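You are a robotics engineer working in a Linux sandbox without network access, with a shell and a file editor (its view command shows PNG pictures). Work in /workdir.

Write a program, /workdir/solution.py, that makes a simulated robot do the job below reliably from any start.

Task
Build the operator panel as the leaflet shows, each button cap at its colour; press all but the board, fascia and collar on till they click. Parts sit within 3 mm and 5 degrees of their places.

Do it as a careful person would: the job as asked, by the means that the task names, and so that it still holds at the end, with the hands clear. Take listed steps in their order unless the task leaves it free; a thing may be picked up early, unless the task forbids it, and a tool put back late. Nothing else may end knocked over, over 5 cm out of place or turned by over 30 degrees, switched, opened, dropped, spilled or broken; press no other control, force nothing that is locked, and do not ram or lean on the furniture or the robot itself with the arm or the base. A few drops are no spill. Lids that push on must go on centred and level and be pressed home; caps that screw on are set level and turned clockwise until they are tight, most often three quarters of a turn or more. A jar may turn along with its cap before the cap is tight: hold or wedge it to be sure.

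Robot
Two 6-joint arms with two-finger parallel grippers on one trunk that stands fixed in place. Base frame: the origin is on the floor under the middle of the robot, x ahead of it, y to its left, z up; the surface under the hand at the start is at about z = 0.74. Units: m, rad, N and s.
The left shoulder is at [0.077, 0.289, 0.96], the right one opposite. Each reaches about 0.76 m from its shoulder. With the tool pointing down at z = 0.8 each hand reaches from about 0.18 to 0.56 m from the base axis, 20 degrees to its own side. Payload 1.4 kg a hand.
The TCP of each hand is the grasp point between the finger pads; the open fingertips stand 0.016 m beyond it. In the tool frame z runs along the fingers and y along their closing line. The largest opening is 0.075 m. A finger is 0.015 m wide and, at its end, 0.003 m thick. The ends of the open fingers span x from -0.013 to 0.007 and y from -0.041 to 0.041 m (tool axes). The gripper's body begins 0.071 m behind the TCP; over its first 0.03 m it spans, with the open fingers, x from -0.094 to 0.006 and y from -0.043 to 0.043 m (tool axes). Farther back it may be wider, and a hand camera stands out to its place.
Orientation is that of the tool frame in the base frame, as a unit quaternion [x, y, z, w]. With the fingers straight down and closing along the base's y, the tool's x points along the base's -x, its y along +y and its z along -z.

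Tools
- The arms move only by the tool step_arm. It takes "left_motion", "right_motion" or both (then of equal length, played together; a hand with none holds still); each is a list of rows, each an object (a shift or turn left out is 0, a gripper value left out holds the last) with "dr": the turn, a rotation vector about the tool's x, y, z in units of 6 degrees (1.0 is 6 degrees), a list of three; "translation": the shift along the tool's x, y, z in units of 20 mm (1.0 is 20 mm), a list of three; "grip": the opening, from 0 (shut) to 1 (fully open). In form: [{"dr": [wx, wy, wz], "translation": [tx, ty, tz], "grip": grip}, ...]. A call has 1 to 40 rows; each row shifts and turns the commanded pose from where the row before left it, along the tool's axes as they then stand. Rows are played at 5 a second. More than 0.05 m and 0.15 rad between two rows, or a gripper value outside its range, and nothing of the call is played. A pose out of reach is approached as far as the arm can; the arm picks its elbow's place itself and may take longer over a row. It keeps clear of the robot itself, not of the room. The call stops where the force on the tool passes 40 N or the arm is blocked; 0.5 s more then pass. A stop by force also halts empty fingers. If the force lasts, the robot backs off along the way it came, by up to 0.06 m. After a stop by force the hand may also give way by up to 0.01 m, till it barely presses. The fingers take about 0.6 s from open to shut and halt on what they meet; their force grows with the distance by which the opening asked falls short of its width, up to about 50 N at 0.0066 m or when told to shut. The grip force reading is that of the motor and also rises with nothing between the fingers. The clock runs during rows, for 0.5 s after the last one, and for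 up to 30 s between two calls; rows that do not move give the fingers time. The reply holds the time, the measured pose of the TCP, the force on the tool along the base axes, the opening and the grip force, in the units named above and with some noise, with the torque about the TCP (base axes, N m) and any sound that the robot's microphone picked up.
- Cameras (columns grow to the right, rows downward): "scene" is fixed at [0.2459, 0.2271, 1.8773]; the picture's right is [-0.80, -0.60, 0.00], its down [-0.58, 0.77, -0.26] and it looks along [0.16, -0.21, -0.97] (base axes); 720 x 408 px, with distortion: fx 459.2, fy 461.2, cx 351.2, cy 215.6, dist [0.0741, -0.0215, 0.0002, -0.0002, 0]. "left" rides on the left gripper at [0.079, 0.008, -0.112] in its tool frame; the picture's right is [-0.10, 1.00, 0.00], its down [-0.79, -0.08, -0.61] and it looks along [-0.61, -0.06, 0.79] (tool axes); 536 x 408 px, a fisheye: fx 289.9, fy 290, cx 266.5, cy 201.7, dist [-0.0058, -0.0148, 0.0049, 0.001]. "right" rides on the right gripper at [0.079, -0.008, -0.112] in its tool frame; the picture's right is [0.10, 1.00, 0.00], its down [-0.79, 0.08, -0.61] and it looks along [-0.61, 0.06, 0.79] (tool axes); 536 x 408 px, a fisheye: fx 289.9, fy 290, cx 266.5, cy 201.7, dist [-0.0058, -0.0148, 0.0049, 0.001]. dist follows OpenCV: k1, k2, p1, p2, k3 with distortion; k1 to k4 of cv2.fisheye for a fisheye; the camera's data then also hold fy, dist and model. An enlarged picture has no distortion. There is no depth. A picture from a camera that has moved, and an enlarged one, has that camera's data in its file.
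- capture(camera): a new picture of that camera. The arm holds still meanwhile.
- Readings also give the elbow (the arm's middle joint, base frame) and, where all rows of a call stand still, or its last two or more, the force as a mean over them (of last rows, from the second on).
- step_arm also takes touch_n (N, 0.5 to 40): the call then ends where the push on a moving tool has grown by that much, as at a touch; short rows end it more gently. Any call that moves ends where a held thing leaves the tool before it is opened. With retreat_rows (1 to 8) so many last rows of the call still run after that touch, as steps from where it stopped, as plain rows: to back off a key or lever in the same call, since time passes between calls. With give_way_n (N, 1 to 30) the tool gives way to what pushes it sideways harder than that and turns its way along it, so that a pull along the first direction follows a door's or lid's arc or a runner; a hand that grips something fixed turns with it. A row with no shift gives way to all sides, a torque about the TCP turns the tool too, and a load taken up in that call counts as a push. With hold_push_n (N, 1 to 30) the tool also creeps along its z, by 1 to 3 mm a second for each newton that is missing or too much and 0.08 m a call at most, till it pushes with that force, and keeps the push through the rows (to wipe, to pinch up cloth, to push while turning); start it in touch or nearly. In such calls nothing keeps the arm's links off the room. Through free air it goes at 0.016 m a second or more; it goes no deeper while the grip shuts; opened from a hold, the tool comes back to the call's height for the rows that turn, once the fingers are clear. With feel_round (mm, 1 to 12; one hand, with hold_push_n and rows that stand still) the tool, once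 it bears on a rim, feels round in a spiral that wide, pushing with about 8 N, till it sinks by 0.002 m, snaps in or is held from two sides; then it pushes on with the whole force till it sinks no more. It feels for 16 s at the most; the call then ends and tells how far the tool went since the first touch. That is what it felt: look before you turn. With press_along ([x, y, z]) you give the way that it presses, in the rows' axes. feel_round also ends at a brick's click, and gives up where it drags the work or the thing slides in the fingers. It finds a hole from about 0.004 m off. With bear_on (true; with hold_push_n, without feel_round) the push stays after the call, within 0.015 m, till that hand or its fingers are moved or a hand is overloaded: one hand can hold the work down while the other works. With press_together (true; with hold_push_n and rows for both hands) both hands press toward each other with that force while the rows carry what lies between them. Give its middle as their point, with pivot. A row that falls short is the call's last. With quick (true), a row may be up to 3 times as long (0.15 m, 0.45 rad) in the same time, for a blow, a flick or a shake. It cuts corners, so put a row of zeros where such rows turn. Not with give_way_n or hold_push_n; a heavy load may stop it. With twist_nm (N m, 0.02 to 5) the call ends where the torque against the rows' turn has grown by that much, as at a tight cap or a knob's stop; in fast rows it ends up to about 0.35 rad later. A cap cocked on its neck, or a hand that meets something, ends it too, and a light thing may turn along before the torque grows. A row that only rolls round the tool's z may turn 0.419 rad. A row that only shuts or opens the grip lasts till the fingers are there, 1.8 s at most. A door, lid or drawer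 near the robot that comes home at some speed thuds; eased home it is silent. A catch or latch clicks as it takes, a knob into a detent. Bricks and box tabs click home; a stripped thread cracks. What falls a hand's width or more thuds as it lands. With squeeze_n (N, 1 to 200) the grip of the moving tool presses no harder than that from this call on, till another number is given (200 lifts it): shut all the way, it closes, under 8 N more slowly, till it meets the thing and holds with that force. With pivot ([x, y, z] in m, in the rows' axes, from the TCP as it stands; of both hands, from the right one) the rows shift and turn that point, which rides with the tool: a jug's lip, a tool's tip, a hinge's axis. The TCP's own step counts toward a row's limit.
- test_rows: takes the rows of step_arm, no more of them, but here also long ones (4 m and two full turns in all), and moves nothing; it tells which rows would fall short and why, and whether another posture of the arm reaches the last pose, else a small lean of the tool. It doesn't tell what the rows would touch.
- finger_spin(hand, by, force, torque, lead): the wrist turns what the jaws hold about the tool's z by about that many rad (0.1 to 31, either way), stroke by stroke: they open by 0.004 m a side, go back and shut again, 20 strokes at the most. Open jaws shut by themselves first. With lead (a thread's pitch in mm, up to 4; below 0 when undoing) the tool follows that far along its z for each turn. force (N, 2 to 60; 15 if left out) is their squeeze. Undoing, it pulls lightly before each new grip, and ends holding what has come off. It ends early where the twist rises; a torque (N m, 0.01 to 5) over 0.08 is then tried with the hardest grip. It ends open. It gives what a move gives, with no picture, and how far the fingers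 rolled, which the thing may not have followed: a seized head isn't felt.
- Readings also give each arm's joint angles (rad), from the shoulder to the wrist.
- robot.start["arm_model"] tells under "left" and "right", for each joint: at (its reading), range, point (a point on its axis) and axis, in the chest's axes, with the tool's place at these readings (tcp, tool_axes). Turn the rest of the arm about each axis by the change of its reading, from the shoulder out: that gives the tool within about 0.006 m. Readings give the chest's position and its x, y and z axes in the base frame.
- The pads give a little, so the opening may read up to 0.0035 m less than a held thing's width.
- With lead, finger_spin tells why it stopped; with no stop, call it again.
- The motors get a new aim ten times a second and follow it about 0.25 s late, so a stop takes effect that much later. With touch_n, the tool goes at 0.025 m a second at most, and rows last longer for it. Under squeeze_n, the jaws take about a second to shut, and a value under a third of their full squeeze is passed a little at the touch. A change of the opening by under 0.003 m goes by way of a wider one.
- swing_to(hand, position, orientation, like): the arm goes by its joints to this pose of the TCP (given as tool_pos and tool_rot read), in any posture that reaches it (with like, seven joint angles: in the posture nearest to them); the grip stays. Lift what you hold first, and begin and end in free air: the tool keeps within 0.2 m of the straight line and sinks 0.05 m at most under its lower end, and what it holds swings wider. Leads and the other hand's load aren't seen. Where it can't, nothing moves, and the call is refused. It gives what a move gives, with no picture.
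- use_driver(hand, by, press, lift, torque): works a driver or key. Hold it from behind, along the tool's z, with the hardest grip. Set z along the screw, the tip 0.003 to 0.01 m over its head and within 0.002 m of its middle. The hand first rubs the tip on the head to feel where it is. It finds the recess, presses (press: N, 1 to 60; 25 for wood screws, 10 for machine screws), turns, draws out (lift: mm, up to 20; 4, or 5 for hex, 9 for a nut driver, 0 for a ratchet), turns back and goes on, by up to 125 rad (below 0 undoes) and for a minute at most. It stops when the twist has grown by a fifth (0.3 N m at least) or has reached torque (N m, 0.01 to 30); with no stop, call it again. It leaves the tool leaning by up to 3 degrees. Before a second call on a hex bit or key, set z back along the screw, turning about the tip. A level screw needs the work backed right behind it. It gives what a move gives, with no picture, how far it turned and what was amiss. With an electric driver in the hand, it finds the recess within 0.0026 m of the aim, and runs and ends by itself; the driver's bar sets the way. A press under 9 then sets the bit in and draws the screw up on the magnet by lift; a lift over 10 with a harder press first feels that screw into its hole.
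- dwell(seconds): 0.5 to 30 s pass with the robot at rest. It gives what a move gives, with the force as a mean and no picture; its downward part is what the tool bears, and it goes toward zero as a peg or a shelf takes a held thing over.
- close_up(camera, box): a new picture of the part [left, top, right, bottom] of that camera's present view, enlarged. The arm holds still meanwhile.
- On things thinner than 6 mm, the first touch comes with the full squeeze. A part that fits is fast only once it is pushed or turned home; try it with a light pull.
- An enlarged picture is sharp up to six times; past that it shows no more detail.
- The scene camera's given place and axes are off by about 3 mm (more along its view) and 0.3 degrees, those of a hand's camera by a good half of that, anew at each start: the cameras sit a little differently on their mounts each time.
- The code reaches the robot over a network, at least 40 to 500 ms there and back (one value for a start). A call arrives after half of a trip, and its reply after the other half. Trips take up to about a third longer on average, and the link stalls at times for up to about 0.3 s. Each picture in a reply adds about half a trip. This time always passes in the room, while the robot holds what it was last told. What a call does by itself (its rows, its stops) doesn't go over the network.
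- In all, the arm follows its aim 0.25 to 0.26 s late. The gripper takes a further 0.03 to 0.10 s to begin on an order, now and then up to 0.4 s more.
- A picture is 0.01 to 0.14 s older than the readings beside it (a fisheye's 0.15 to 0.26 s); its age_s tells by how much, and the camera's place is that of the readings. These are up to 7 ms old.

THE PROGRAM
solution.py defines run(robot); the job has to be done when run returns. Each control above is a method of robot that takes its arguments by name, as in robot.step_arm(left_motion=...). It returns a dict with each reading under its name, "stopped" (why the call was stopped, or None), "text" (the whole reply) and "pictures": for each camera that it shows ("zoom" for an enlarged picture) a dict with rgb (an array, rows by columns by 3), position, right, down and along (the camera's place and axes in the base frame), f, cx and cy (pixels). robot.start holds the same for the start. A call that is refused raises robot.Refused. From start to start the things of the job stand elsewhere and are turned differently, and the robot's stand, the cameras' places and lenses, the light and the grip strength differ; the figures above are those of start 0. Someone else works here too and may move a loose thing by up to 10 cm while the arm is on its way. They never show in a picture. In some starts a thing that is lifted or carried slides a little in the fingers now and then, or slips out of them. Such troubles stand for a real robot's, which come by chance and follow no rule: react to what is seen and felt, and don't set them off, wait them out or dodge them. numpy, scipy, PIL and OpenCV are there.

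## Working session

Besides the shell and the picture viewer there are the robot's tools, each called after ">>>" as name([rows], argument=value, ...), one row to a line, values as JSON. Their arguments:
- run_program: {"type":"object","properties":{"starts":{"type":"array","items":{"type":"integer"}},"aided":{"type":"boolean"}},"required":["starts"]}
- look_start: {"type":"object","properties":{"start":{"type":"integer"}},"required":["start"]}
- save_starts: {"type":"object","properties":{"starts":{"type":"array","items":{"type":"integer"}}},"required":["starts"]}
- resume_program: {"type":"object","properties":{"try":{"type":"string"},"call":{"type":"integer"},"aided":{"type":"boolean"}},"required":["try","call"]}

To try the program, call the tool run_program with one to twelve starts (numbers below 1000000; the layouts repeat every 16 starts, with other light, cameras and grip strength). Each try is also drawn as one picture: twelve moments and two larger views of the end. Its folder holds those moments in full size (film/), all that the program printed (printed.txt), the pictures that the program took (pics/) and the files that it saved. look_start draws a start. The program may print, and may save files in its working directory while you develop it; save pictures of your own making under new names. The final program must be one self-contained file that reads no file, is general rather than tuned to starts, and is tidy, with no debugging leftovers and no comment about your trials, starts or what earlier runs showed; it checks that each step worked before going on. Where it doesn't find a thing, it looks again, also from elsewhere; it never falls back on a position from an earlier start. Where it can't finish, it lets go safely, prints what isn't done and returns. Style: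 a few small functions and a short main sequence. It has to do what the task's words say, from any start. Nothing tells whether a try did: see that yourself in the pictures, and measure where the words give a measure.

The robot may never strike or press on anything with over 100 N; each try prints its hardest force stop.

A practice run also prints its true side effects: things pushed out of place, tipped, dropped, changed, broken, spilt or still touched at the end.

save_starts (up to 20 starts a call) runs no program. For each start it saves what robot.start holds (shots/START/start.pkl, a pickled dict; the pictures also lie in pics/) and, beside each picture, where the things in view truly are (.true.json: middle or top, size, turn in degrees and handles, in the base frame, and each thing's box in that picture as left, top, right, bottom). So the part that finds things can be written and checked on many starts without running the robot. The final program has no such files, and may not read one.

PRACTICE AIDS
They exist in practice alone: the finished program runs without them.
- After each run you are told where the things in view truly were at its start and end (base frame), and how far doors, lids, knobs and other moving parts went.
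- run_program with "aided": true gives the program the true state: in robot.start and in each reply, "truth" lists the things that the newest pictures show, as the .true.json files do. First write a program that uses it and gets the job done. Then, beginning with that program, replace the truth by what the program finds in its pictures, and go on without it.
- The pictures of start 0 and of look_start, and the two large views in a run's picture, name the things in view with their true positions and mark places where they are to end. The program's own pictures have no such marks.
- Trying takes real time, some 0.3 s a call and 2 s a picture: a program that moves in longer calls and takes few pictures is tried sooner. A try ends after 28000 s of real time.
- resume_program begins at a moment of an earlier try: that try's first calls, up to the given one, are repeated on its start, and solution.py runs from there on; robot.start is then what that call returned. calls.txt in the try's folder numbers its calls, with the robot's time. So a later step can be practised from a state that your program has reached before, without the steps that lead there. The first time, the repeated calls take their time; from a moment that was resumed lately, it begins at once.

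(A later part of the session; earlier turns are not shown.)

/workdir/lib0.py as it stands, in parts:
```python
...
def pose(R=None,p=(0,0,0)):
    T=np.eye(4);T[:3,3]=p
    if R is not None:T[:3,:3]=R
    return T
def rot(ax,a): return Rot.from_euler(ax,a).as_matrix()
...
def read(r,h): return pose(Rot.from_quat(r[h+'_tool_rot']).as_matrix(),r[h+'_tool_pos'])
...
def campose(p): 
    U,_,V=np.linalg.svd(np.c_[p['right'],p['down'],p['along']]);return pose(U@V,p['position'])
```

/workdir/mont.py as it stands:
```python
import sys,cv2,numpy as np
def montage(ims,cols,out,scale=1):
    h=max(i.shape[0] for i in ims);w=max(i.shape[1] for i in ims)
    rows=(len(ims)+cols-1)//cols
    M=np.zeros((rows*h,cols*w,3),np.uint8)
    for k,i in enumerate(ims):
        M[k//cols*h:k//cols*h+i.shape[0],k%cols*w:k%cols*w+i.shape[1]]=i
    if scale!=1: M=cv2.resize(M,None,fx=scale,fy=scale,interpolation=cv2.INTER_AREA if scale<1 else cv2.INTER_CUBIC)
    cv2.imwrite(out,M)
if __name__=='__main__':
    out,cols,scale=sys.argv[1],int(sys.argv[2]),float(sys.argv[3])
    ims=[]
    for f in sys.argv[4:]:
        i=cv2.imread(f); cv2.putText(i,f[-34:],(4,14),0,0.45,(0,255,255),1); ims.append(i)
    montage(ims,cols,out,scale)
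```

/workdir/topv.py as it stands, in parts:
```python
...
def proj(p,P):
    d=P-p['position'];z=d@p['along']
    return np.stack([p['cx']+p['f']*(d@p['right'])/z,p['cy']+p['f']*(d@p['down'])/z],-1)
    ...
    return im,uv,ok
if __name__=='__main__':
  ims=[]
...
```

>>> run_program(starts=[4,1,2,12], aided=true)

```text
start 4: the program ran to its end; ended at 141 s after 129 calls; force stops 0; side effects: none; picture: runs/008_start4/film.png
truly, at the start (base frame, m): green circuit board middle [0.47, 0.375, 0.767], turned -90.0 degrees; black fascia middle [0.488, -0.203, 0.747], turned -94.0 degrees; yellow collar middle [0.258, -0.283, 0.744], turned 17.0 degrees; orange relay middle [0.255, 0.406, 0.749], turned 163.0 degrees; orange relay middle [0.574, 0.392, 0.749], turned 119.0 degrees; blue screen middle [0.32, 0.468, 0.747], turned 49.0 degrees; grey push rivet middle [0.22, 0.341, 0.753], turned 147.0 degrees; grey push rivet middle [0.283, 0.205, 0.753], turned -176.0 degrees; grey push rivet middle [0.37, 0.271, 0.753], turned -28.0 degrees; grey push rivet middle [0.291, 0.117, 0.753], turned 32.0 degrees; white glass window middle [0.286, 0.3, 0.747], turned -68.0 degrees; green button cap middle [0.365, -0.095, 0.748], turned -112.0 degrees; blue button cap middle [0.282, -0.382, 0.748], turned 15.0 degrees; white button cap middle [0.284, -0.017, 0.748], turned -47.0 degrees; orange button cap middle [0.37, -0.139, 0.748], turned -69.0 degrees; yellow button cap middle [0.333, -0.186, 0.748], turned 163.0 degrees
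truly, at the end (base frame, m): green circuit board middle [0.47, 0.375, 0.767], turned -90.0 degrees; black fascia middle [0.488, -0.203, 0.747], turned -94.0 degrees; yellow collar middle [0.258, -0.283, 0.744], turned 17.0 degrees; orange relay middle [0.255, 0.406, 0.749], turned 163.0 degrees; orange relay middle [0.574, 0.392, 0.749], turned 119.0 degrees; blue screen middle [0.32, 0.468, 0.747], turned 49.0 degrees; grey push rivet middle [0.22, 0.341, 0.753], turned 147.0 degrees; grey push rivet middle [0.283, 0.205, 0.753], turned -176.0 degrees; grey push rivet middle [0.37, 0.271, 0.753], turned -28.0 degrees; grey push rivet middle [0.291, 0.117, 0.753], turned 32.0 degrees; white glass window middle [0.286, 0.3, 0.747], turned -68.0 degrees; green button cap middle [0.365, -0.095, 0.748], turned -112.0 degrees; blue button cap middle [0.282, -0.382, 0.748], turned 15.0 degrees; white button cap middle [0.284, -0.017, 0.748], turned -47.0 degrees; orange button cap middle [0.37, -0.139, 0.748], turned -69.0 degrees; yellow button cap middle [0.333, -0.186, 0.748], turned 163.0 degrees

start 1: the program ran to its end; ended at 147 s after 129 calls; force stops 0; side effects: none; picture: runs/008_start1/film.png
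truly, at the start (base frame, m): green circuit board middle [0.522, 0.46, 0.767], turned -92.0 degrees; black fascia middle [0.473, -0.214, 0.747], turned -89.0 degrees; yellow collar middle [0.246, -0.122, 0.744], turned 31.0 degrees; orange relay middle [0.422, 0.5, 0.749], turned -80.0 degrees; orange relay middle [0.558, 0.231, 0.749], turned -174.0 degrees; blue screen middle [0.363, 0.333, 0.747], turned -137.0 degrees; grey push rivet middle [0.209, 0.51, 0.753], turned 63.0 degrees; grey push rivet middle [0.305, 0.05, 0.753], turned -36.0 degrees; grey push rivet middle [0.295, 0.28, 0.753], turned 141.0 degrees; grey push rivet middle [0.22, -0.046, 0.753], turned 40.0 degrees; white glass window middle [0.234, 0.363, 0.747], turned 23.0 degrees; green button cap middle [0.345, -0.123, 0.748], turned -157.0 degrees; blue button cap middle [0.268, -0.301, 0.748], turned 11.0 degrees; white button cap middle [0.224, 0.011, 0.748], turned 4.0 degrees; orange button cap middle [0.304, -0.106, 0.748], turned 117.0 degrees; yellow button cap middle [0.347, -0.307, 0.748], turned 36.0 degrees
truly, at the end (base frame, m): green circuit board middle [0.522, 0.46, 0.767], turned -92.0 degrees; black fascia middle [0.473, -0.214, 0.747], turned -89.0 degrees; yellow collar middle [0.246, -0.122, 0.744], turned 31.0 degrees; orange relay middle [0.422, 0.5, 0.749], turned -80.0 degrees; orange relay middle [0.558, 0.231, 0.749], turned -174.0 degrees; blue screen middle [0.363, 0.333, 0.747], turned -137.0 degrees; grey push rivet middle [0.209, 0.51, 0.753], turned 63.0 degrees; grey push rivet middle [0.305, 0.05, 0.753], turned -36.0 degrees; grey push rivet middle [0.295, 0.28, 0.753], turned 141.0 degrees; grey push rivet middle [0.22, -0.046, 0.753], turned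 40.0 degrees; white glass window middle [0.234, 0.363, 0.747], turned 23.0 degrees; green button cap middle [0.345, -0.123, 0.748], turned -157.0 degrees; blue button cap middle [0.268, -0.301, 0.748], turned 11.0 degrees; white button cap middle [0.224, 0.011, 0.748], turned 4.0 degrees; orange button cap middle [0.304, -0.106, 0.748], turned 117.0 degrees; yellow button cap middle [0.347, -0.307, 0.748], turned 36.0 degrees

start 2: the program ran to its end; ended at 112 s after 129 calls; force stops 0; side effects: none; picture: runs/008_start2/film.png
truly, at the start (base frame, m): green circuit board middle [0.676, 0.383, 0.767], turned -85.0 degrees; black fascia middle [0.633, -0.215, 0.747], turned -85.0 degrees; yellow collar middle [0.356, -0.143, 0.744], turned 174.0 degrees; orange relay middle [0.705, 0.183, 0.749], turned 35.0 degrees; orange relay middle [0.384, 0.199, 0.749], turned 119.0 degrees; blue screen middle [0.417, 0.421, 0.747], turned -179.0 degrees; grey push rivet middle [0.459, -0.08, 0.753], turned -63.0 degrees; grey push rivet middle [0.431, -0.181, 0.753], turned 128.0 degrees; grey push rivet middle [0.69, 0.022, 0.753], turned -2.0 degrees; grey push rivet middle [0.568, 0.229, 0.753], turned 88.0 degrees; white glass window middle [0.49, 0.307, 0.747], turned 35.0 degrees; green button cap middle [0.473, -0.306, 0.748], turned -100.0 degrees; blue button cap middle [0.571, -0.442, 0.748], turned 93.0 degrees; white button cap middle [0.416, -0.066, 0.748], turned 96.0 degrees; orange button cap middle [0.382, -0.213, 0.748], turned 32.0 degrees; yellow button cap middle [0.43, -0.281, 0.748], turned -92.0 degrees
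truly, at the end (base frame, m): green circuit board middle [0.676, 0.383, 0.767], turned -85.0 degrees; black fascia middle [0.633, -0.215, 0.747], turned -85.0 degrees; yellow collar middle [0.356, -0.143, 0.744], turned 174.0 degrees; orange relay middle [0.705, 0.183, 0.749], turned 35.0 degrees; orange relay middle [0.384, 0.199, 0.749], turned 119.0 degrees; blue screen middle [0.417, 0.421, 0.747], turned -179.0 degrees; grey push rivet middle [0.459, -0.08, 0.753], turned -63.0 degrees; grey push rivet middle [0.431, -0.181, 0.753], turned 128.0 degrees; grey push rivet middle [0.69, 0.022, 0.753], turned -2.0 degrees; grey push rivet middle [0.568, 0.229, 0.753], turned 88.0 degrees; white glass window middle [0.49, 0.307, 0.747], turned 35.0 degrees; green button cap middle [0.473, -0.306, 0.748], turned -100.0 degrees; blue button cap middle [0.571, -0.442, 0.748], turned 93.0 degrees; white button cap middle [0.416, -0.066, 0.748], turned 96.0 degrees; orange button cap middle [0.382, -0.213, 0.748], turned 32.0 degrees; yellow button cap middle [0.43, -0.281, 0.748], turned -92.0 degrees

start 12: the program ran to its end; ended at 125 s after 129 calls; force stops 0; side effects: none; picture: runs/008_start12/film.png
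truly, at the start (base frame, m): green circuit board middle [0.497, 0.564, 0.767], turned -93.0 degrees; black fascia middle [0.559, -0.163, 0.747], turned -117.0 degrees; yellow collar middle [0.284, -0.112, 0.744], turned 99.0 degrees; orange relay middle [0.594, 0.268, 0.749], turned -96.0 degrees; orange relay middle [0.261, 0.136, 0.749], turned 76.0 degrees; blue screen middle [0.539, 0.352, 0.747], turned 22.0 degrees; grey push rivet middle [0.351, 0.436, 0.753], turned -124.0 degrees; grey push rivet middle [0.344, -0.153, 0.753], turned 141.0 degrees; grey push rivet middle [0.267, 0.294, 0.753], turned -157.0 degrees; grey push rivet middle [0.361, 0.157, 0.753], turned 123.0 degrees; white glass window middle [0.377, 0.354, 0.747], turned 7.0 degrees; green button cap middle [0.389, -0.167, 0.748], turned -139.0 degrees; blue button cap middle [0.535, -0.345, 0.748], turned 54.0 degrees; white button cap middle [0.296, 0.014, 0.748], turned -60.0 degrees; orange button cap middle [0.306, -0.183, 0.748], turned -112.0 degrees; yellow button cap middle [0.37, -0.285, 0.748], turned 47.0 degrees
truly, at the end (base frame, m): green circuit board middle [0.497, 0.564, 0.767], turned -93.0 degrees; black fascia middle [0.559, -0.163, 0.747], turned -117.0 degrees; yellow collar middle [0.284, -0.112, 0.744], turned 99.0 degrees; orange relay middle [0.594, 0.268, 0.749], turned -96.0 degrees; orange relay middle [0.261, 0.136, 0.749], turned 76.0 degrees; blue screen middle [0.539, 0.352, 0.747], turned 22.0 degrees; grey push rivet middle [0.351, 0.436, 0.753], turned -124.0 degrees; grey push rivet middle [0.344, -0.153, 0.753], turned 141.0 degrees; grey push rivet middle [0.267, 0.294, 0.753], turned -157.0 degrees; grey push rivet middle [0.361, 0.157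, 0.753], turned 123.0 degrees; white glass window middle [0.377, 0.354, 0.747], turned 7.0 degrees; green button cap middle [0.389, -0.167, 0.748], turned -139.0 degrees; blue button cap middle [0.535, -0.345, 0.748], turned 54.0 degrees; white button cap middle [0.296, 0.014, 0.748], turned -60.0 degrees; orange button cap middle [0.306, -0.183, 0.748], turned -112.0 degrees; yellow button cap middle [0.37, -0.285, 0.748], turned 47.0 degrees
```

```bash
cd /workdir; python3 - <<'E'
import pickle,cv2
from mont import montage
d=pickle.load(open('runs/008_start12/data.pkl','rb'));e=pickle.load(open('runs/008_start2/data.pkl','rb'))
f=lambda d,t:[p['rgb'][:,:,::-1] for p in d['pics'] if p['tag']==t]
montage(f(d,'sceneB')+f(e,'sceneF')+f(d,'sceneH')+f(d,'white glass window')+f(d,'blue screen')+f(d,'grey push rivet'),2,'v/a.png')
montage(f(d,'grip')[:1]+f(d,'tip')[:2]+f(e,'grip')[2:3]+f(e,'tip')[2:],2,'v/b.png')
E
```

```text
(no output)
```

View /workdir/v/a.png

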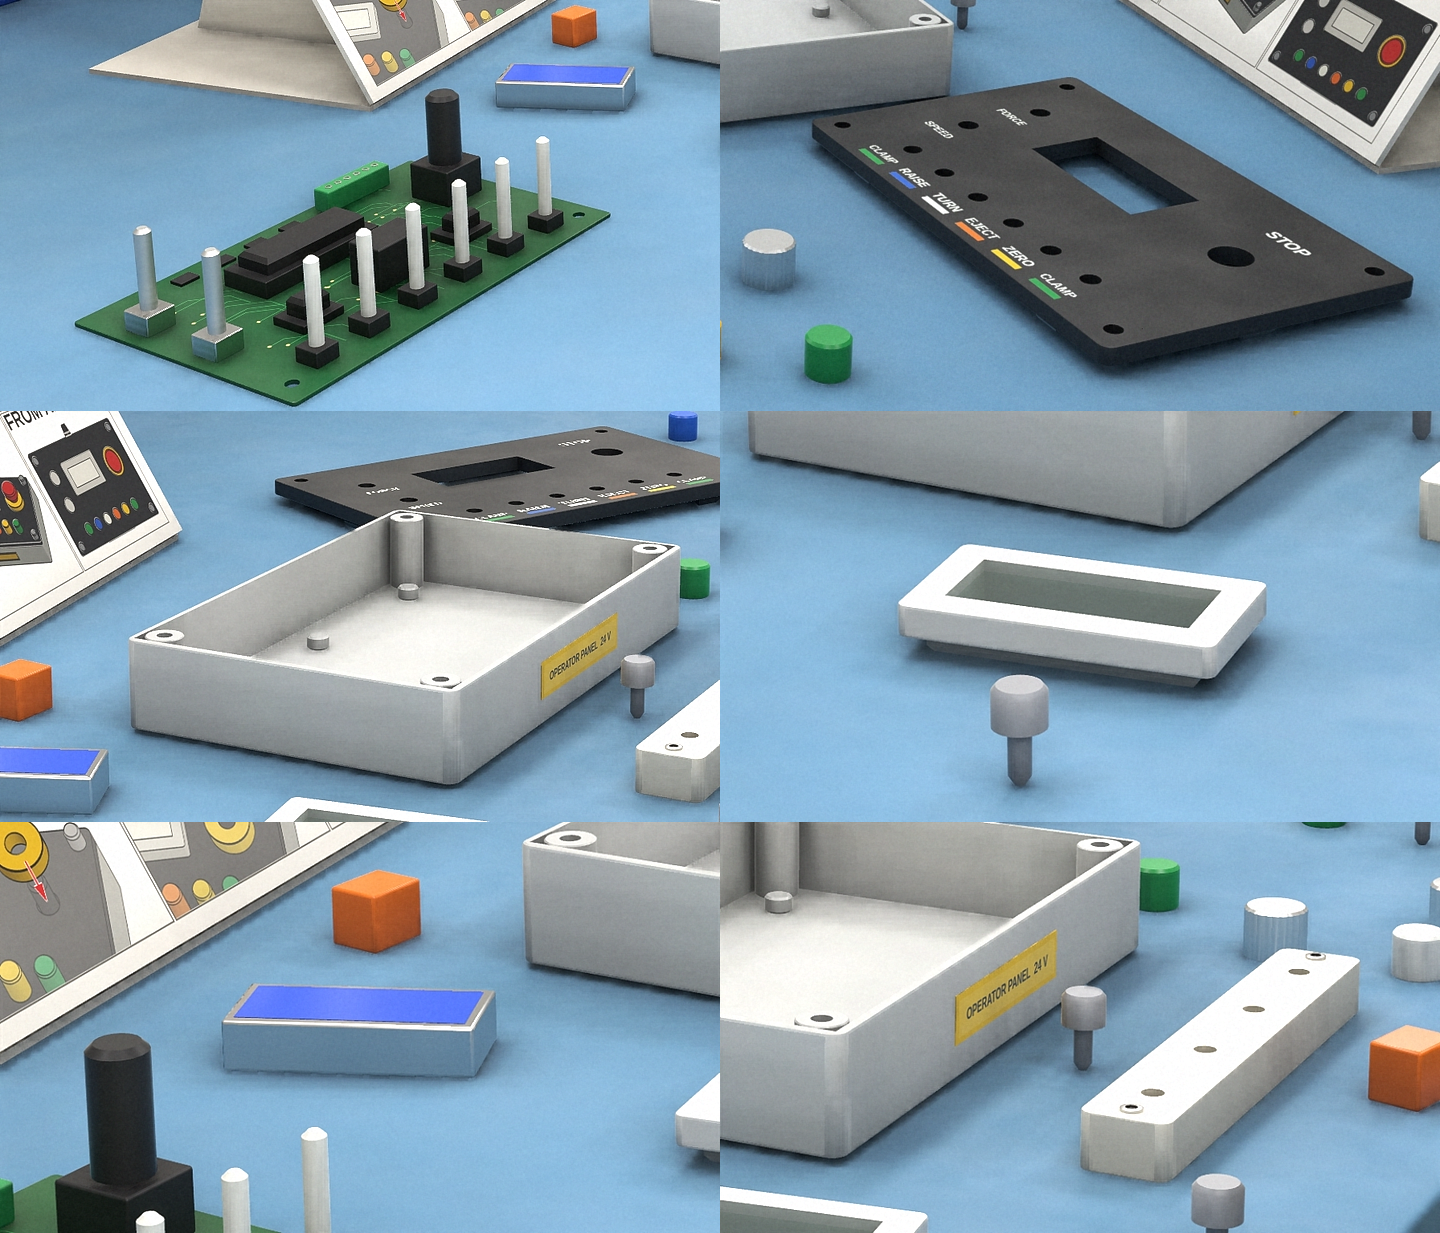

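View /workdir/v/b.png

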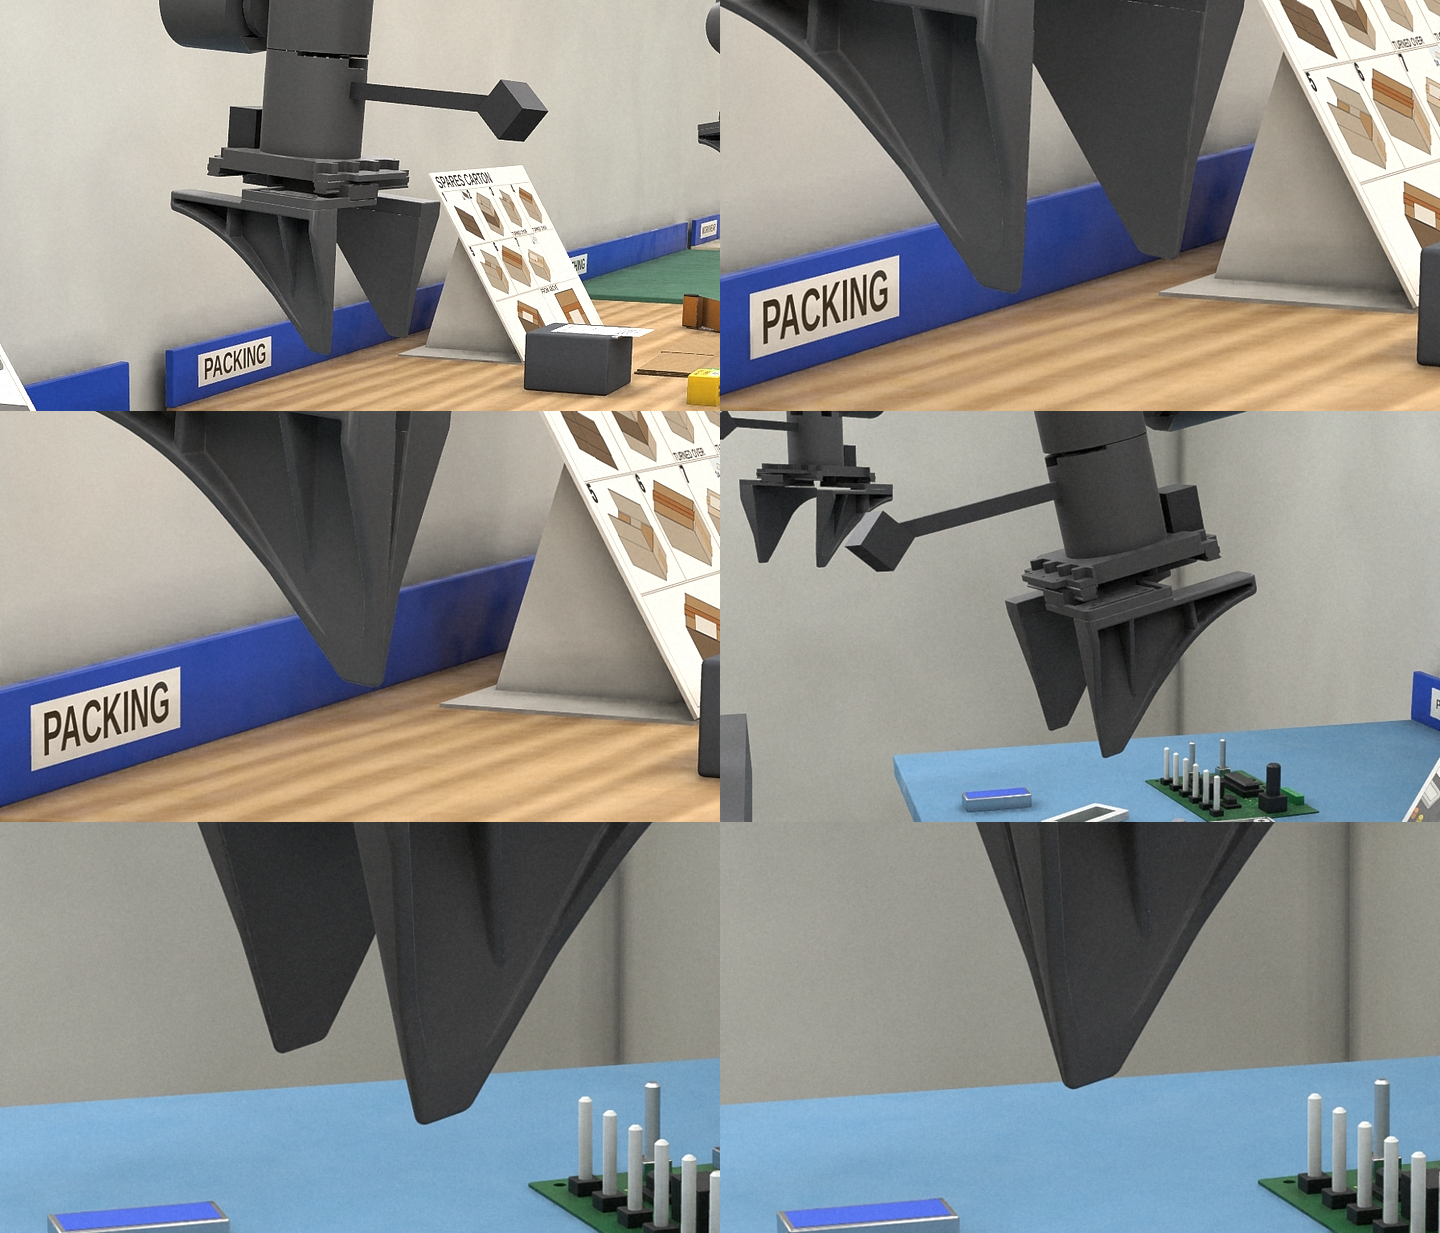

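```bash
cd /workdir; cat > rect.py <<'E'
from lib0 import *
from topv import proj
from mont import montage
def rectify(p,T,z,x,y,res=0.0003,C=None,grid=True):
    X,Y=np.meshgrid(np.arange(x[0],x[1],res),np.arange(y[1],y[0],-res))
    P=np.stack([X,Y,X*0+z],-1)@T[:3,:3].T+T[:3,3]
    if C is not None: p=dict(p,position=C[:3,3],right=C[:3,0],down=C[:3,1],along=C[:3,2])
    uv=proj(p,P).astype(np.float32)
    im=cv2.remap(p['rgb'],uv[...,0],uv[...,1],cv2.INTER_CUBIC)[:,:,::-1]
    im=(255*(im/255.)**0.7).astype(np.uint8).copy()
    if grid:
      for g in range(-140,141,10):
        u=int(round((g/1000-x[0])/res));v=int(round((y[1]-g/1000)/res))
        for k in range(-140,141,10): cv2.circle(im,(u,int(round((y[1]-k/1000)/res))),1,(0,0,255),-1)
        if g%20==0: cv2.putText(im,str(g),(u-10,12),0,.4,(0,0,255));cv2.putText(im,str(g),(0,v+4),0,.4,(0,0,255))
    return im
if __name__=='__main__':
    d=pickle.load(open('runs/008_start4/data.pkl','rb'));P={p['tag']:p for p in d['pics']}
    montage([rectify(P['sceneB'],pose(rot('z',np.radians(-90)),(.47,.375,.74)),.002,(-.13,.13),(-.085,.085)),
    rectify(P['sceneF'],pose(rot('z',np.radians(-94)),(.488,-.203,.74)),.013,(-.13,.13),(-.085,.085)),
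    rectify(P['sceneH'],pose(rot('z',np.radians(-90)),(.41,.09,.74)),.036,(-.13,.13),(-.085,.085)),
    rectify(P['sceneH'],pose(rot('z',np.radians(-90)),(.41,.09,.74)),.008,(-.13,.13),(-.085,.085))],2,'v/a.png')
E
python3 rect.py
```

```text
(no output)
```

View /workdir/v/a.png

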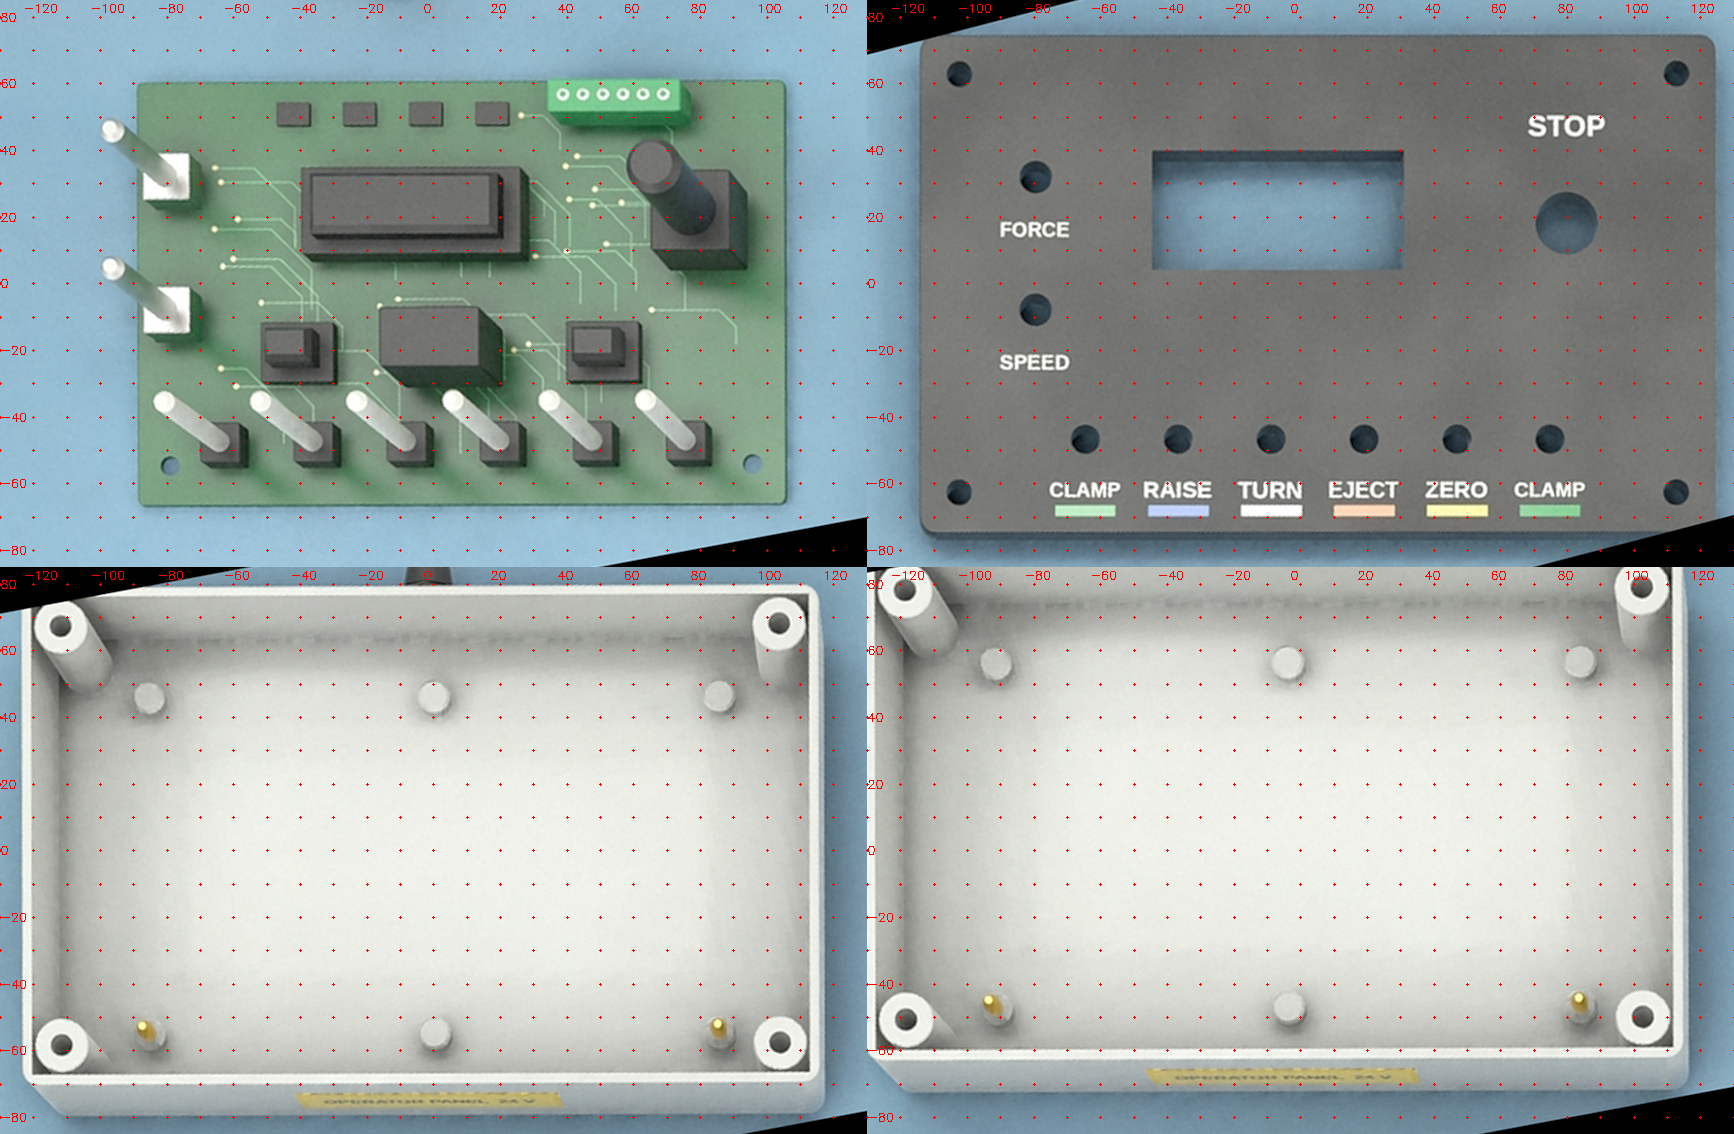

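```bash
cd /workdir; cat > fit0.py <<'E'
from lib0 import *
inv=np.linalg.inv
def apply(T,P): return np.asarray(P)@T[:3,:3].T+T[:3,3]
def twist(v): return pose(Rot.from_rotvec(v[3:]).as_matrix(),v[:3])
def untwist(T): return np.r_[T[:3,3],Rot.from_matrix(T[:3,:3]).as_rotvec()]
def ring(x,y,z,hx,hy=None,r=None):
    hy=hx if hy is None else hy; r=min(hx,hy) if r is None else r
    a=(np.arange(4)[:,None]+np.linspace(0,1,9))*np.pi/2
    sx,sy=np.array([[1,-1,-1,1],[1,1,-1,-1]])[:,:,None]
    return np.stack([x+sx*(hx-r)+r*np.cos(a),y+sy*(hy-r)+r*np.sin(a),z+0*a],-1).reshape(-1,3)/1000
def solid(x,y,z0,z1,hx,hy=None,r=None,c=0):
    hy=hx if hy is None else hy; r=min(hx,hy) if r is None else r
    return np.vstack([ring(x,y,z0,hx,hy,r),ring(x,y,z1-c,hx,hy,r),ring(x,y,z1,hx-c,hy-c,max(r-c,0))])
class View:
    def __init__(s,p):
        s.f=p['f'];s.c=np.array([p['cx'],p['cy']]);s.rgb=p['rgb']
        s.img=cv2.GaussianBlur(np.sqrt(p['rgb'].astype(np.float32)*255),(0,0),0.8)
        s.C=campose(p);s.mask=np.zeros(p['rgb'].shape[:2],np.uint8)
    def px(s,P): return s.c+s.f*P[...,:2]/np.maximum(P[...,2:],1e-3)
    def at(s,uv,img=None):
        uv=uv.astype(np.float32);return cv2.remap(s.img if img is None else img,uv[...,0],uv[...,1],cv2.INTER_LINEAR,borderMode=cv2.BORDER_REPLICATE)
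def hidden(P,eye,boxes):
    if not len(boxes): return np.zeros(len(P),bool)
    d=(eye-P)[:,None]+1e-9
    a=(boxes[:,0]-P[:,None])/d;b=(boxes[:,1]-P[:,None])/d
    t0=np.minimum(a,b).max(-1);t1=np.maximum(a,b).min(-1)
    return (t0<t1)&(t1>0)&(t0<1)
def samples(view,T,curves,gap=6):
    """curves: list of (vertices, polarity, blocks)."""
    boxes=np.array([[V.min(0),V.max(0)] for V,_,blk in curves]);blk=np.array([c[2] for c in curves])
    out=[];off=0;eye=inv(T)[:3,3]
    for k,(V,pol,_) in enumerate(curves):
        Pc=apply(T,V);o=off;off+=len(V)
        if pol is None or Pc[:,2].min()<0.01: continue
        uv=view.px(Pc);i=cv2.convexHull(uv.astype(np.float32),returnPoints=False).ravel();j=np.roll(i,-1)
        e=uv[j]-uv[i];L=np.hypot(*e.T)+1e-9;S=np.r_[0,np.cumsum(L)]
        n=int(np.clip(S[-1]/gap,12,220));s=(np.arange(n)+.5)*S[-1]/n;m=np.searchsorted(S,s)-1;t=(s-S[m])/L[m]
        za,zb=Pc[i[m],2],Pc[j[m],2];t=t*za/(t*za+(1-t)*zb)
        out.append(np.c_[i[m]+o,j[m]+o,t,e[m,1]/L[m],-e[m,0]/L[m],np.full(n,pol),np.full(n,k)])
    A=np.vstack(out);V=np.vstack([c[0] for c in curves])
    P=V[A[:,0].astype(int)]*(1-A[:,2:3])+V[A[:,1].astype(int)]*A[:,2:3]
    uv=view.px(apply(T,P));h,w=view.mask.shape
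    ok=(uv>3).all(1)&(uv<[w-4,h-4]).all(1)
    ok[ok]=view.mask[uv[ok,1].astype(int),uv[ok,0].astype(int)]==0
    d=eye-P;H=hidden(P+d/np.linalg.norm(d,axis=1)[:,None]*0.001,eye,boxes)&blk;H[np.arange(len(P)),A[:,6].astype(int)]=False
    ok&=~H.any(1)
    return P[ok],A[ok]
def edges(view,uv,n,pol,reach):
    s=np.arange(-reach-1.5,reach+1.6,.5);t=n[:,::-1]*[1,-1]
    prof=sum(view.at(uv[:,None]+n[:,None]*s[:,None]+k*t[:,None]) for k in(-1,0,1))/3
    g=prof[:,4:]-prof[:,:-4];m=np.linalg.norm(g,axis=2);m[g.sum(2)*pol[:,None]>0]=0
    c=m[:,1:-1];peak=(c>=m[:,:-2])&(c>m[:,2:])
    score=peak*c/(c+25)*np.exp(-.5*(s[3:-3]/reach*1.2)**2)
    k=score.argmax(1);r=np.arange(len(uv));a,b,c=m[r,k],m[r,k+1],m[r,k+2]
    d=s[3:-3][k]+.25*(a-c)/np.minimum(a-2*b+c,-1e-6)
    good=(score[r,k]>0)&(b>5)
    return np.where(good,d,0),good*b/(b+12)
def jac(view,T,P,n):
    Pc=apply(T,P);z=Pc[:,2:]
    g=view.f/z*np.c_[n,-(n*Pc[:,:2]).sum(1)/z[:,0]]@T[:3,:3]
    return np.c_[g,np.cross(P,g)],g
def fit(view,T,curves,reaches=(10,6,4,3,2),sigma=(.05,.05,.05,.2,.2,.2),T0=None):
    T0=T if T0 is None else T0;W=np.diag(1/np.square(sigma))
    for reach in reaches:
        P,A=samples(view,T,curves);n=A[:,3:5]
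        if len(P)<10: return T,0,None
        uv=view.px(apply(T,P));d,w0=edges(view,uv,n,A[:,5],reach);goal=uv+n*d[:,None]
        for sc in(reach/2,reach/3,reach/4):
            r=((goal-view.px(apply(T,P)))*n).sum(1);w=w0/(1+(r/sc)**2)**2
            J,_=jac(view,T,P,n)
            T=T@twist(np.linalg.solve(J.T@(J*w[:,None])+W,J.T@(w*r)-W@untwist(inv(T0)@T)))
    r=((goal-view.px(apply(T,P)))*n).sum(1)
    return T,np.mean((w0>0)&(abs(r)<1)),(P,A,goal,r,w)
def shift_search(view,T,curves,span):
    P,A=samples(view,T,curves,gap=8);uv=view.px(apply(T,P));n=A[:,3:5]
    g=cv2.GaussianBlur(view.img,(0,0),1.5);gx,gy=cv2.Sobel(g,-1,1,0),cv2.Sobel(g,-1,0,1)
    k=np.argmax(gx**2+gy**2,2)[...,None];gx,gy=[np.take_along_axis(a,k,2)[...,0] for a in(gx,gy)]
    m=np.hypot(gx,gy)+1e-6;w=m/(m+25)*(view.mask==0);G=np.stack([(gx*gx-gy*gy)/m**2*w,2*gx*gy/m**2*w],-1).astype(np.float32)
    sh=np.stack(np.meshgrid(*[np.arange(-span,span+1,2.)]*2),-1).reshape(-1,2)
    sc=(view.at(uv+sh[:,None],G)*np.c_[n[:,0]**2-n[:,1]**2,2*n[:,0]*n[:,1]]).sum(2).mean(1)
    c=apply(T,P.mean(0));u=view.px(c)+sh[sc.argmax()];ray=np.r_[(u-view.c)/view.f,1]
    R=Rot.align_vectors([ray],[c])[0].as_matrix()
    return pose(R)@T,sc.max()
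FINGER=np.array([[7,0,16],[7,3,16],[-7,0,16],[-7,3,16],[7,8,-4],[7,0,-66],[7,32,-66],[-60,0,-66],[-60,20,-66]])/1000
def mask_hand(view,mount,width,pad=9):
    for s in(1,-1):
        uv=view.px(apply(inv(mount),(FINGER+[0,width/2,0])*[1,s,1]))
        cv2.fillConvexPoly(view.mask,cv2.convexHull(uv.astype(np.int32)),255)
    uv=view.px(apply(inv(mount),[[.008,y,z] for y in(-.08,.08) for z in(-.06,-.12)]));cv2.fillConvexPoly(view.mask,cv2.convexHull(uv.astype(np.int32)),255)
    view.mask=cv2.dilate(view.mask,np.ones((pad,pad),np.uint8))
def draw(view,T,info,scale=1):
    im=cv2.resize(view.rgb[:,:,::-1].copy(),None,fx=scale,fy=scale)
    im[cv2.resize(view.mask,None,fx=scale,fy=scale)>0,0]=160
    if info is not None:
        P,A,goal,r,w=info
        for u,e,ww in zip(view.px(apply(T,P)),r,w): cv2.circle(im,tuple(np.round(((u+.5)*scale-.5)*16).astype(int)),16,(0,255,0) if abs(e)<1 and ww>0 else(0,0,255),-1,cv2.LINE_AA,4)
    return im
E
cat > geo.py <<'E'
from fit0 import *
import sys,json
from mont import montage
CAPX=np.arange(-70,71,28);COR=[(a,b) for a in(-1,1) for b in(-1,1)]
def fascia(p):
    g=type('g',(),p);c=[(solid(0,0,g.z0,13,120,75,g.r,g.c),-1,False)]
    c+=[(ring(a*g.cx,b*g.cy,13,g.cr),-1,False) for a,b in COR]
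    c+=[(ring(g.wx,g.wy,13,g.wa,g.wb,0),0,False),(ring(g.sx,g.sy,13,g.sr),0,False),(ring(g.kx,g.ky,13,g.kr),0,False),(ring(g.kx,g.ky2,13,g.kr),0,False)]
    for x in CAPX: c+=[(ring(x*g.pitch/28+g.x0,g.by,13,g.br),-1,False),(ring(x*g.pitch/28+g.x0,g.ly,13,g.la,g.lb,0),1,False)]
    return c
PF=dict(z0=5,r=5,c=0.,cx=108,cy=63,cr=3.8,wx=-12,wy=22,wa=38,wb=18,sx=76,sy=18,sr=9.2,kx=-84,ky=32,ky2=-8,kr=4.7,pitch=28,x0=0,by=-47,br=4.2,ly=-68.5,la=9,lb=1.7)
def housing(p):
    g=type('g',(),p);H=g.H
    c=[(solid(0,0,0,H,120,g.hy,g.r),0,False),(ring(0,0,H,120,g.hy,g.r),1,False),(ring(0,0,H,g.ix,g.iy,1),-1,False)]
    for s in(1,-1): c+=[(solid(s*118.5,0,0,H-.5,1.,75,0),None,True),(solid(0,s*73.5,0,H-.5,120,1.,0),None,True)]
    for a,b in COR: c+=[(ring(a*g.bx,b*g.by,g.bz,g.br),1,False),(ring(a*g.bx,b*g.by,g.bz,g.hr),-1,False),(solid(a*108,b*63,0,H-2,7),None,True)]
    for x,y in((-1,1),(0,1),(1,1),(0,-1)): c+=[(ring(x*g.sx,y*g.sy,g.sz,g.sr),0,False)]
    for x in(-1,1): c+=[(solid(x*g.px,g.py,g.sz,g.pz,g.pr,c=g.pc),0,False)]
    return c
PH=dict(H=36,hy=75,r=4,ix=117.5,iy=72.5,bx=108,by=63,bz=36,br=8,hr=3.3,sx=88,sy=52,sz=8,sr=4.6,px=88,py=-52,pz=16,pr=2,pc=1)
def board(p):
    g=type('g',(),p);t=g.t
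    c=[(solid(0,0,0,t,98,g.hy,1.5),0,False)]
    c+=[(ring(x*g.px,g.py,t,g.pr),0,False) for x in(-1,1)]
    for x in CAPX: c+=[(solid(x+g.x0,g.by,t,g.bz,g.ba,g.ba,0.5),0,True),(solid(x+g.x0,g.by,g.bz,g.sz,g.sr,c=g.sc),1,True)]
    for y in(g.ky,g.ky2): c+=[(solid(g.kx,y,t,g.kz,g.ka,g.ka,.5),0,True),(solid(g.kx,y,g.kz,g.kt,g.kr,c=g.sc),0,True)]
    c+=[(solid(g.ex,g.ey,t,g.ez,g.ea,g.ea,.5),0,True),(solid(g.ex,g.ey,g.ez,g.et,g.er,c=g.ec),0,True)]
    c+=[(solid(g.gx,g.gy,t,g.gz,g.ga,g.gb,.5),0,True),(ring(g.gx,g.gy,g.gz,g.ga-.5,g.gb-.5,.5),0,False)]
    c+=[(solid(g.wx,g.wy,t,g.wz,g.wa,g.wb,.5),0,True),(ring(g.wx,g.wy,g.wt,g.wc,g.wd,.5),1,False),(solid(-12,22,g.wz,g.wt-1,28,8,.5),None,True)]
    for x in(g.rx,g.rx2): c+=[(solid(x,g.ry,t,g.rz,g.ra,g.rb,.5),0,True),(ring(x,g.ry,g.rt,g.rc,g.rd,.5),1,False),(solid(x,g.ry,g.rz,g.rt-1,6,4,.5),None,True)]
    c+=[(solid(g.tx,g.ty,t,g.tz,g.ta,g.tb,.5),0,True)]
    return c
PB=dict(t=1.6,hy=64,px=88,py=-52,pr=2.7,x0=0,by=-47,bz=7.6,ba=6,sz=46,sr=3,sc=1.5,kx=-84,ky=32,ky2=-8,kz=10,ka=7,kt=47,kr=3.2,ex=76,ey=18,ez=18,ea=12,et=54,er=8,ec=2,gx=-3,gy=-18,gz=22,ga=15,gb=10,wx=-12,wy=22,wz=7.6,wa=33,wb=13,wt=14,wc=27,wd=7,rx=-48,rx2=44,ry=-19,rz=5,ra=10.5,rb=8.5,rt=12,rc=5.5,rd=3.5,tx=50,ty=56,tz=11,ta=20,tb=4.5)
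def load(tag,starts=(4,1,2,12)):
    out=[]
    for s in starts:
        d=pickle.load(open(f'runs/008_start{s}/data.pkl','rb'));tr={t['name']:t for t in d['start']['truth']}
        if tag=='H': T=pose(rot('z',-np.pi/2),{4:(.41,.09,.74),1:(.42,.13,.74),2:(.58,.04,.74),12:(.5,.14,.74)}[s])
        else: t=tr['black fascia' if tag=='F' else 'green circuit board'];T=pose(rot('z',np.radians(t['yaw'])),t['centre'][:2]+[.74])
        for p in d['pics']:
            if p['tag']==tag:
                v=View(p);v.hand=p['cam'];v.r=p['r'];v.start=s;v.world=T
                v.mount=inv(read(d['start'],v.hand))@campose(d['start']['pictures'][v.hand]);mask_hand(v,v.mount,.075)
                v.T=inv(v.C)@T;out.append(v)
    return out
def bundle(views,fn,p,rounds=4):
    keys=list(p)
    for it in range(rounds):
        c=fn(p);V=np.vstack([x[0] for x in c]);dV=np.stack([(np.vstack([x[0] for x in fn(dict(p,**{k:p[k]+.01}))])-V)/.01 for k in keys],-1)
        Hs=np.eye(len(keys))*.2;bs=np.zeros(len(keys));qs=[]
        for v in views:
            v.T,v.q,v.info=fit(v,v.T,c,(5,3) if it<2 else (2,));qs.append(v.q)
        for v in views:
            if v.q<.8*np.median(qs): continue
            P,A,goal,r,w=v.info;J,g=jac(v,v.T,P,A[:,3:5]);w=(w>0)/(1+(r/(1.5 if it<2 else .6))**2)**2
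            G=np.einsum('ni,nik->nk',g,dV[A[:,0].astype(int)]*(1-A[:,2])[:,None,None]+dV[A[:,1].astype(int)]*A[:,2][:,None,None])
            JW=J.T*w;G=G-J@np.linalg.solve(JW@J,JW@G);Hs+=(G.T*w)@G;bs+=(G.T*w)@r
        d=np.linalg.solve(Hs,bs);p={k:p[k]+x for k,x in zip(keys,d)}
    print('q',np.round(np.sort(qs),2));print({k:round(float(x),2) for k,x in p.items()});return p
if __name__=='__main__':
    ims=[];res={}
    for tag,fn,p in(('F',fascia,PF),('H',housing,PH),('B',board,PB)):
        views=load(tag);c=fn(p)
        for v in views:
            best=None
            for k in(.94,1,1.06):
              for a in(-.06,0,.06):
                T=v.T@pose(rot('z',a));T[:3,3]*=k
                T,s=shift_search(v,T,c,50)
                if best is None or s>best[0]:best=(s,T)
            v.T=fit(v,best[1],c,(14,10,8,6,4))[0]
        p=bundle(views,fn,p,9);ims+=[draw(v,v.T,v.info) for v in views[2:40:13]]
        res[tag]=(p,[dict(start=v.start,hand=v.hand,r=v.r,C=v.C,T=v.T,q=v.q,world=v.world,mount=v.mount) for v in views])
    pickle.dump(res,open('geo.pkl','wb'));montage(ims,3,'v/a.png')
E
time python3 geo.py
```

```text
q [0.15 0.51 0.79 0.82 0.82 0.82 0.83 0.85 0.86 0.87 0.87 0.88 0.88 0.91 0.92 0.92 0.92 0.94 0.94 0.94 0.95 0.95 0.95 0.95 0.95 0.96 0.96 0.97 0.97 0.97 0.97 0.97 0.97
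 0.97 0.98 0.98 0.98 0.98 0.98 0.99 0.99 0.99 0.99 0.99 0.99 1.   1.   1.  ]
{'z0': 5.15, 'r': 5.41, 'c': 0.44, 'cx': 108.12, 'cy': 63.17, 'cr': 3.47, 'wx': -11.89, 'wy': 21.89, 'wa': 37.84, 'wb': 17.93, 'sx': 75.12, 'sy': 17.93, 'sr': 9.13, 'kx': -85.15, 'ky': 32.21, 'ky2': -7.97, 'kr': 4.18, 'pitch': 28.03, 'x0': 0.07, 'by': -47.09, 'br': 3.94, 'ly': -68.7, 'la': 9.37, 'lb': 1.86}
q [0.1  0.1  0.11 0.11 0.13 0.14 0.16 0.17 0.17 0.17 0.18 0.19 0.2  0.21 0.23 0.25 0.25 0.26 0.31 0.32 0.32 0.35 0.36 0.37 0.39 0.39 0.42 0.42 0.44 0.46 0.46 0.46 0.46
 0.49 0.5  0.51 0.53 0.53 0.54 0.57 0.57 0.57 0.57 0.58 0.58 0.6  0.62 0.63 0.66 0.66 0.67 0.68 0.69 0.7  0.77 0.78 0.79 0.82 0.83 0.83 0.85 0.88 0.89 0.89 0.91 0.91
 0.91 0.93 0.94 0.94 0.95 0.96 0.96 0.97 0.97 0.98 0.98 0.98 0.98 0.98 0.98 0.98 0.98 0.98 0.98 0.98 0.99 0.99 0.99 0.99 0.99 0.99 0.99 0.99 0.99 1.  ]
{'H': 37.37, 'hy': 74.94, 'r': 5.11, 'ix': 116.96, 'iy': 71.87, 'bx': 108.08, 'by': 63.02, 'bz': 37.32, 'br': 7.99, 'hr': 3.02, 'sx': 87.9, 'sy': 51.8, 'sz': 8.91, 'sr': 4.72, 'px': 88.13, 'py': -51.99, 'pz': 18.86, 'pr': 2.08, 'pc': 2.48}
q [0.7  0.77 0.79 0.84 0.85 0.85 0.85 0.86 0.86 0.86 0.86 0.86 0.86 0.86 0.87 0.87 0.87 0.87 0.87 0.87 0.88 0.88 0.88 0.88 0.88 0.88 0.88 0.88 0.88 0.88 0.88 0.88 0.88
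 0.88 0.89 0.89 0.89 0.89 0.89 0.89 0.89 0.89 0.9  0.9  0.9  0.9  0.9  0.9 ]
{'t': 1.97, 'hy': 63.8, 'px': 88.06, 'py': -51.96, 'pr': 2.9, 'x0': 0.0, 'by': -46.87, 'bz': 8.85, 'ba': 5.89, 'sz': 45.88, 'sr': 3.1, 'sc': 1.6, 'kx': -85.08, 'ky': 32.25, 'ky2': -7.8, 'kz': 10.74, 'ka': 6.88, 'kt': 45.66, 'kr': 3.45, 'ex': 75.05, 'ey': 18.19, 'ez': 19.54, 'ea': 11.75, 'et': 53.91, 'er': 7.68, 'ec': 2.01, 'gx': -2.17, 'gy': -17.98, 'gz': 21.79, 'ga': 14.76, 'gb': 10.57, 'wx': -12.01, 'wy': 22.13, 'wz': 9.73, 'wa': 32.86, 'wb': 12.82, 'wt': 14.45, 'wc': 27.82, 'wd': 8.64, 'rx': -48.02, 'rx2': 44.0, 'ry': -18.78, 'rz': 5.61, 'ra': 10.95, 'rb': 8.94, 'rt': 13.6, 'rc': 5.43, 'rd': 3.42, 'tx': 49.99, 'ty': 55.06, 'tz': 12.75, 'ta': 19.73, 'tb': 4.78}
real	2m3.161s
user	2m8.351s
sys	0m1.398s
```

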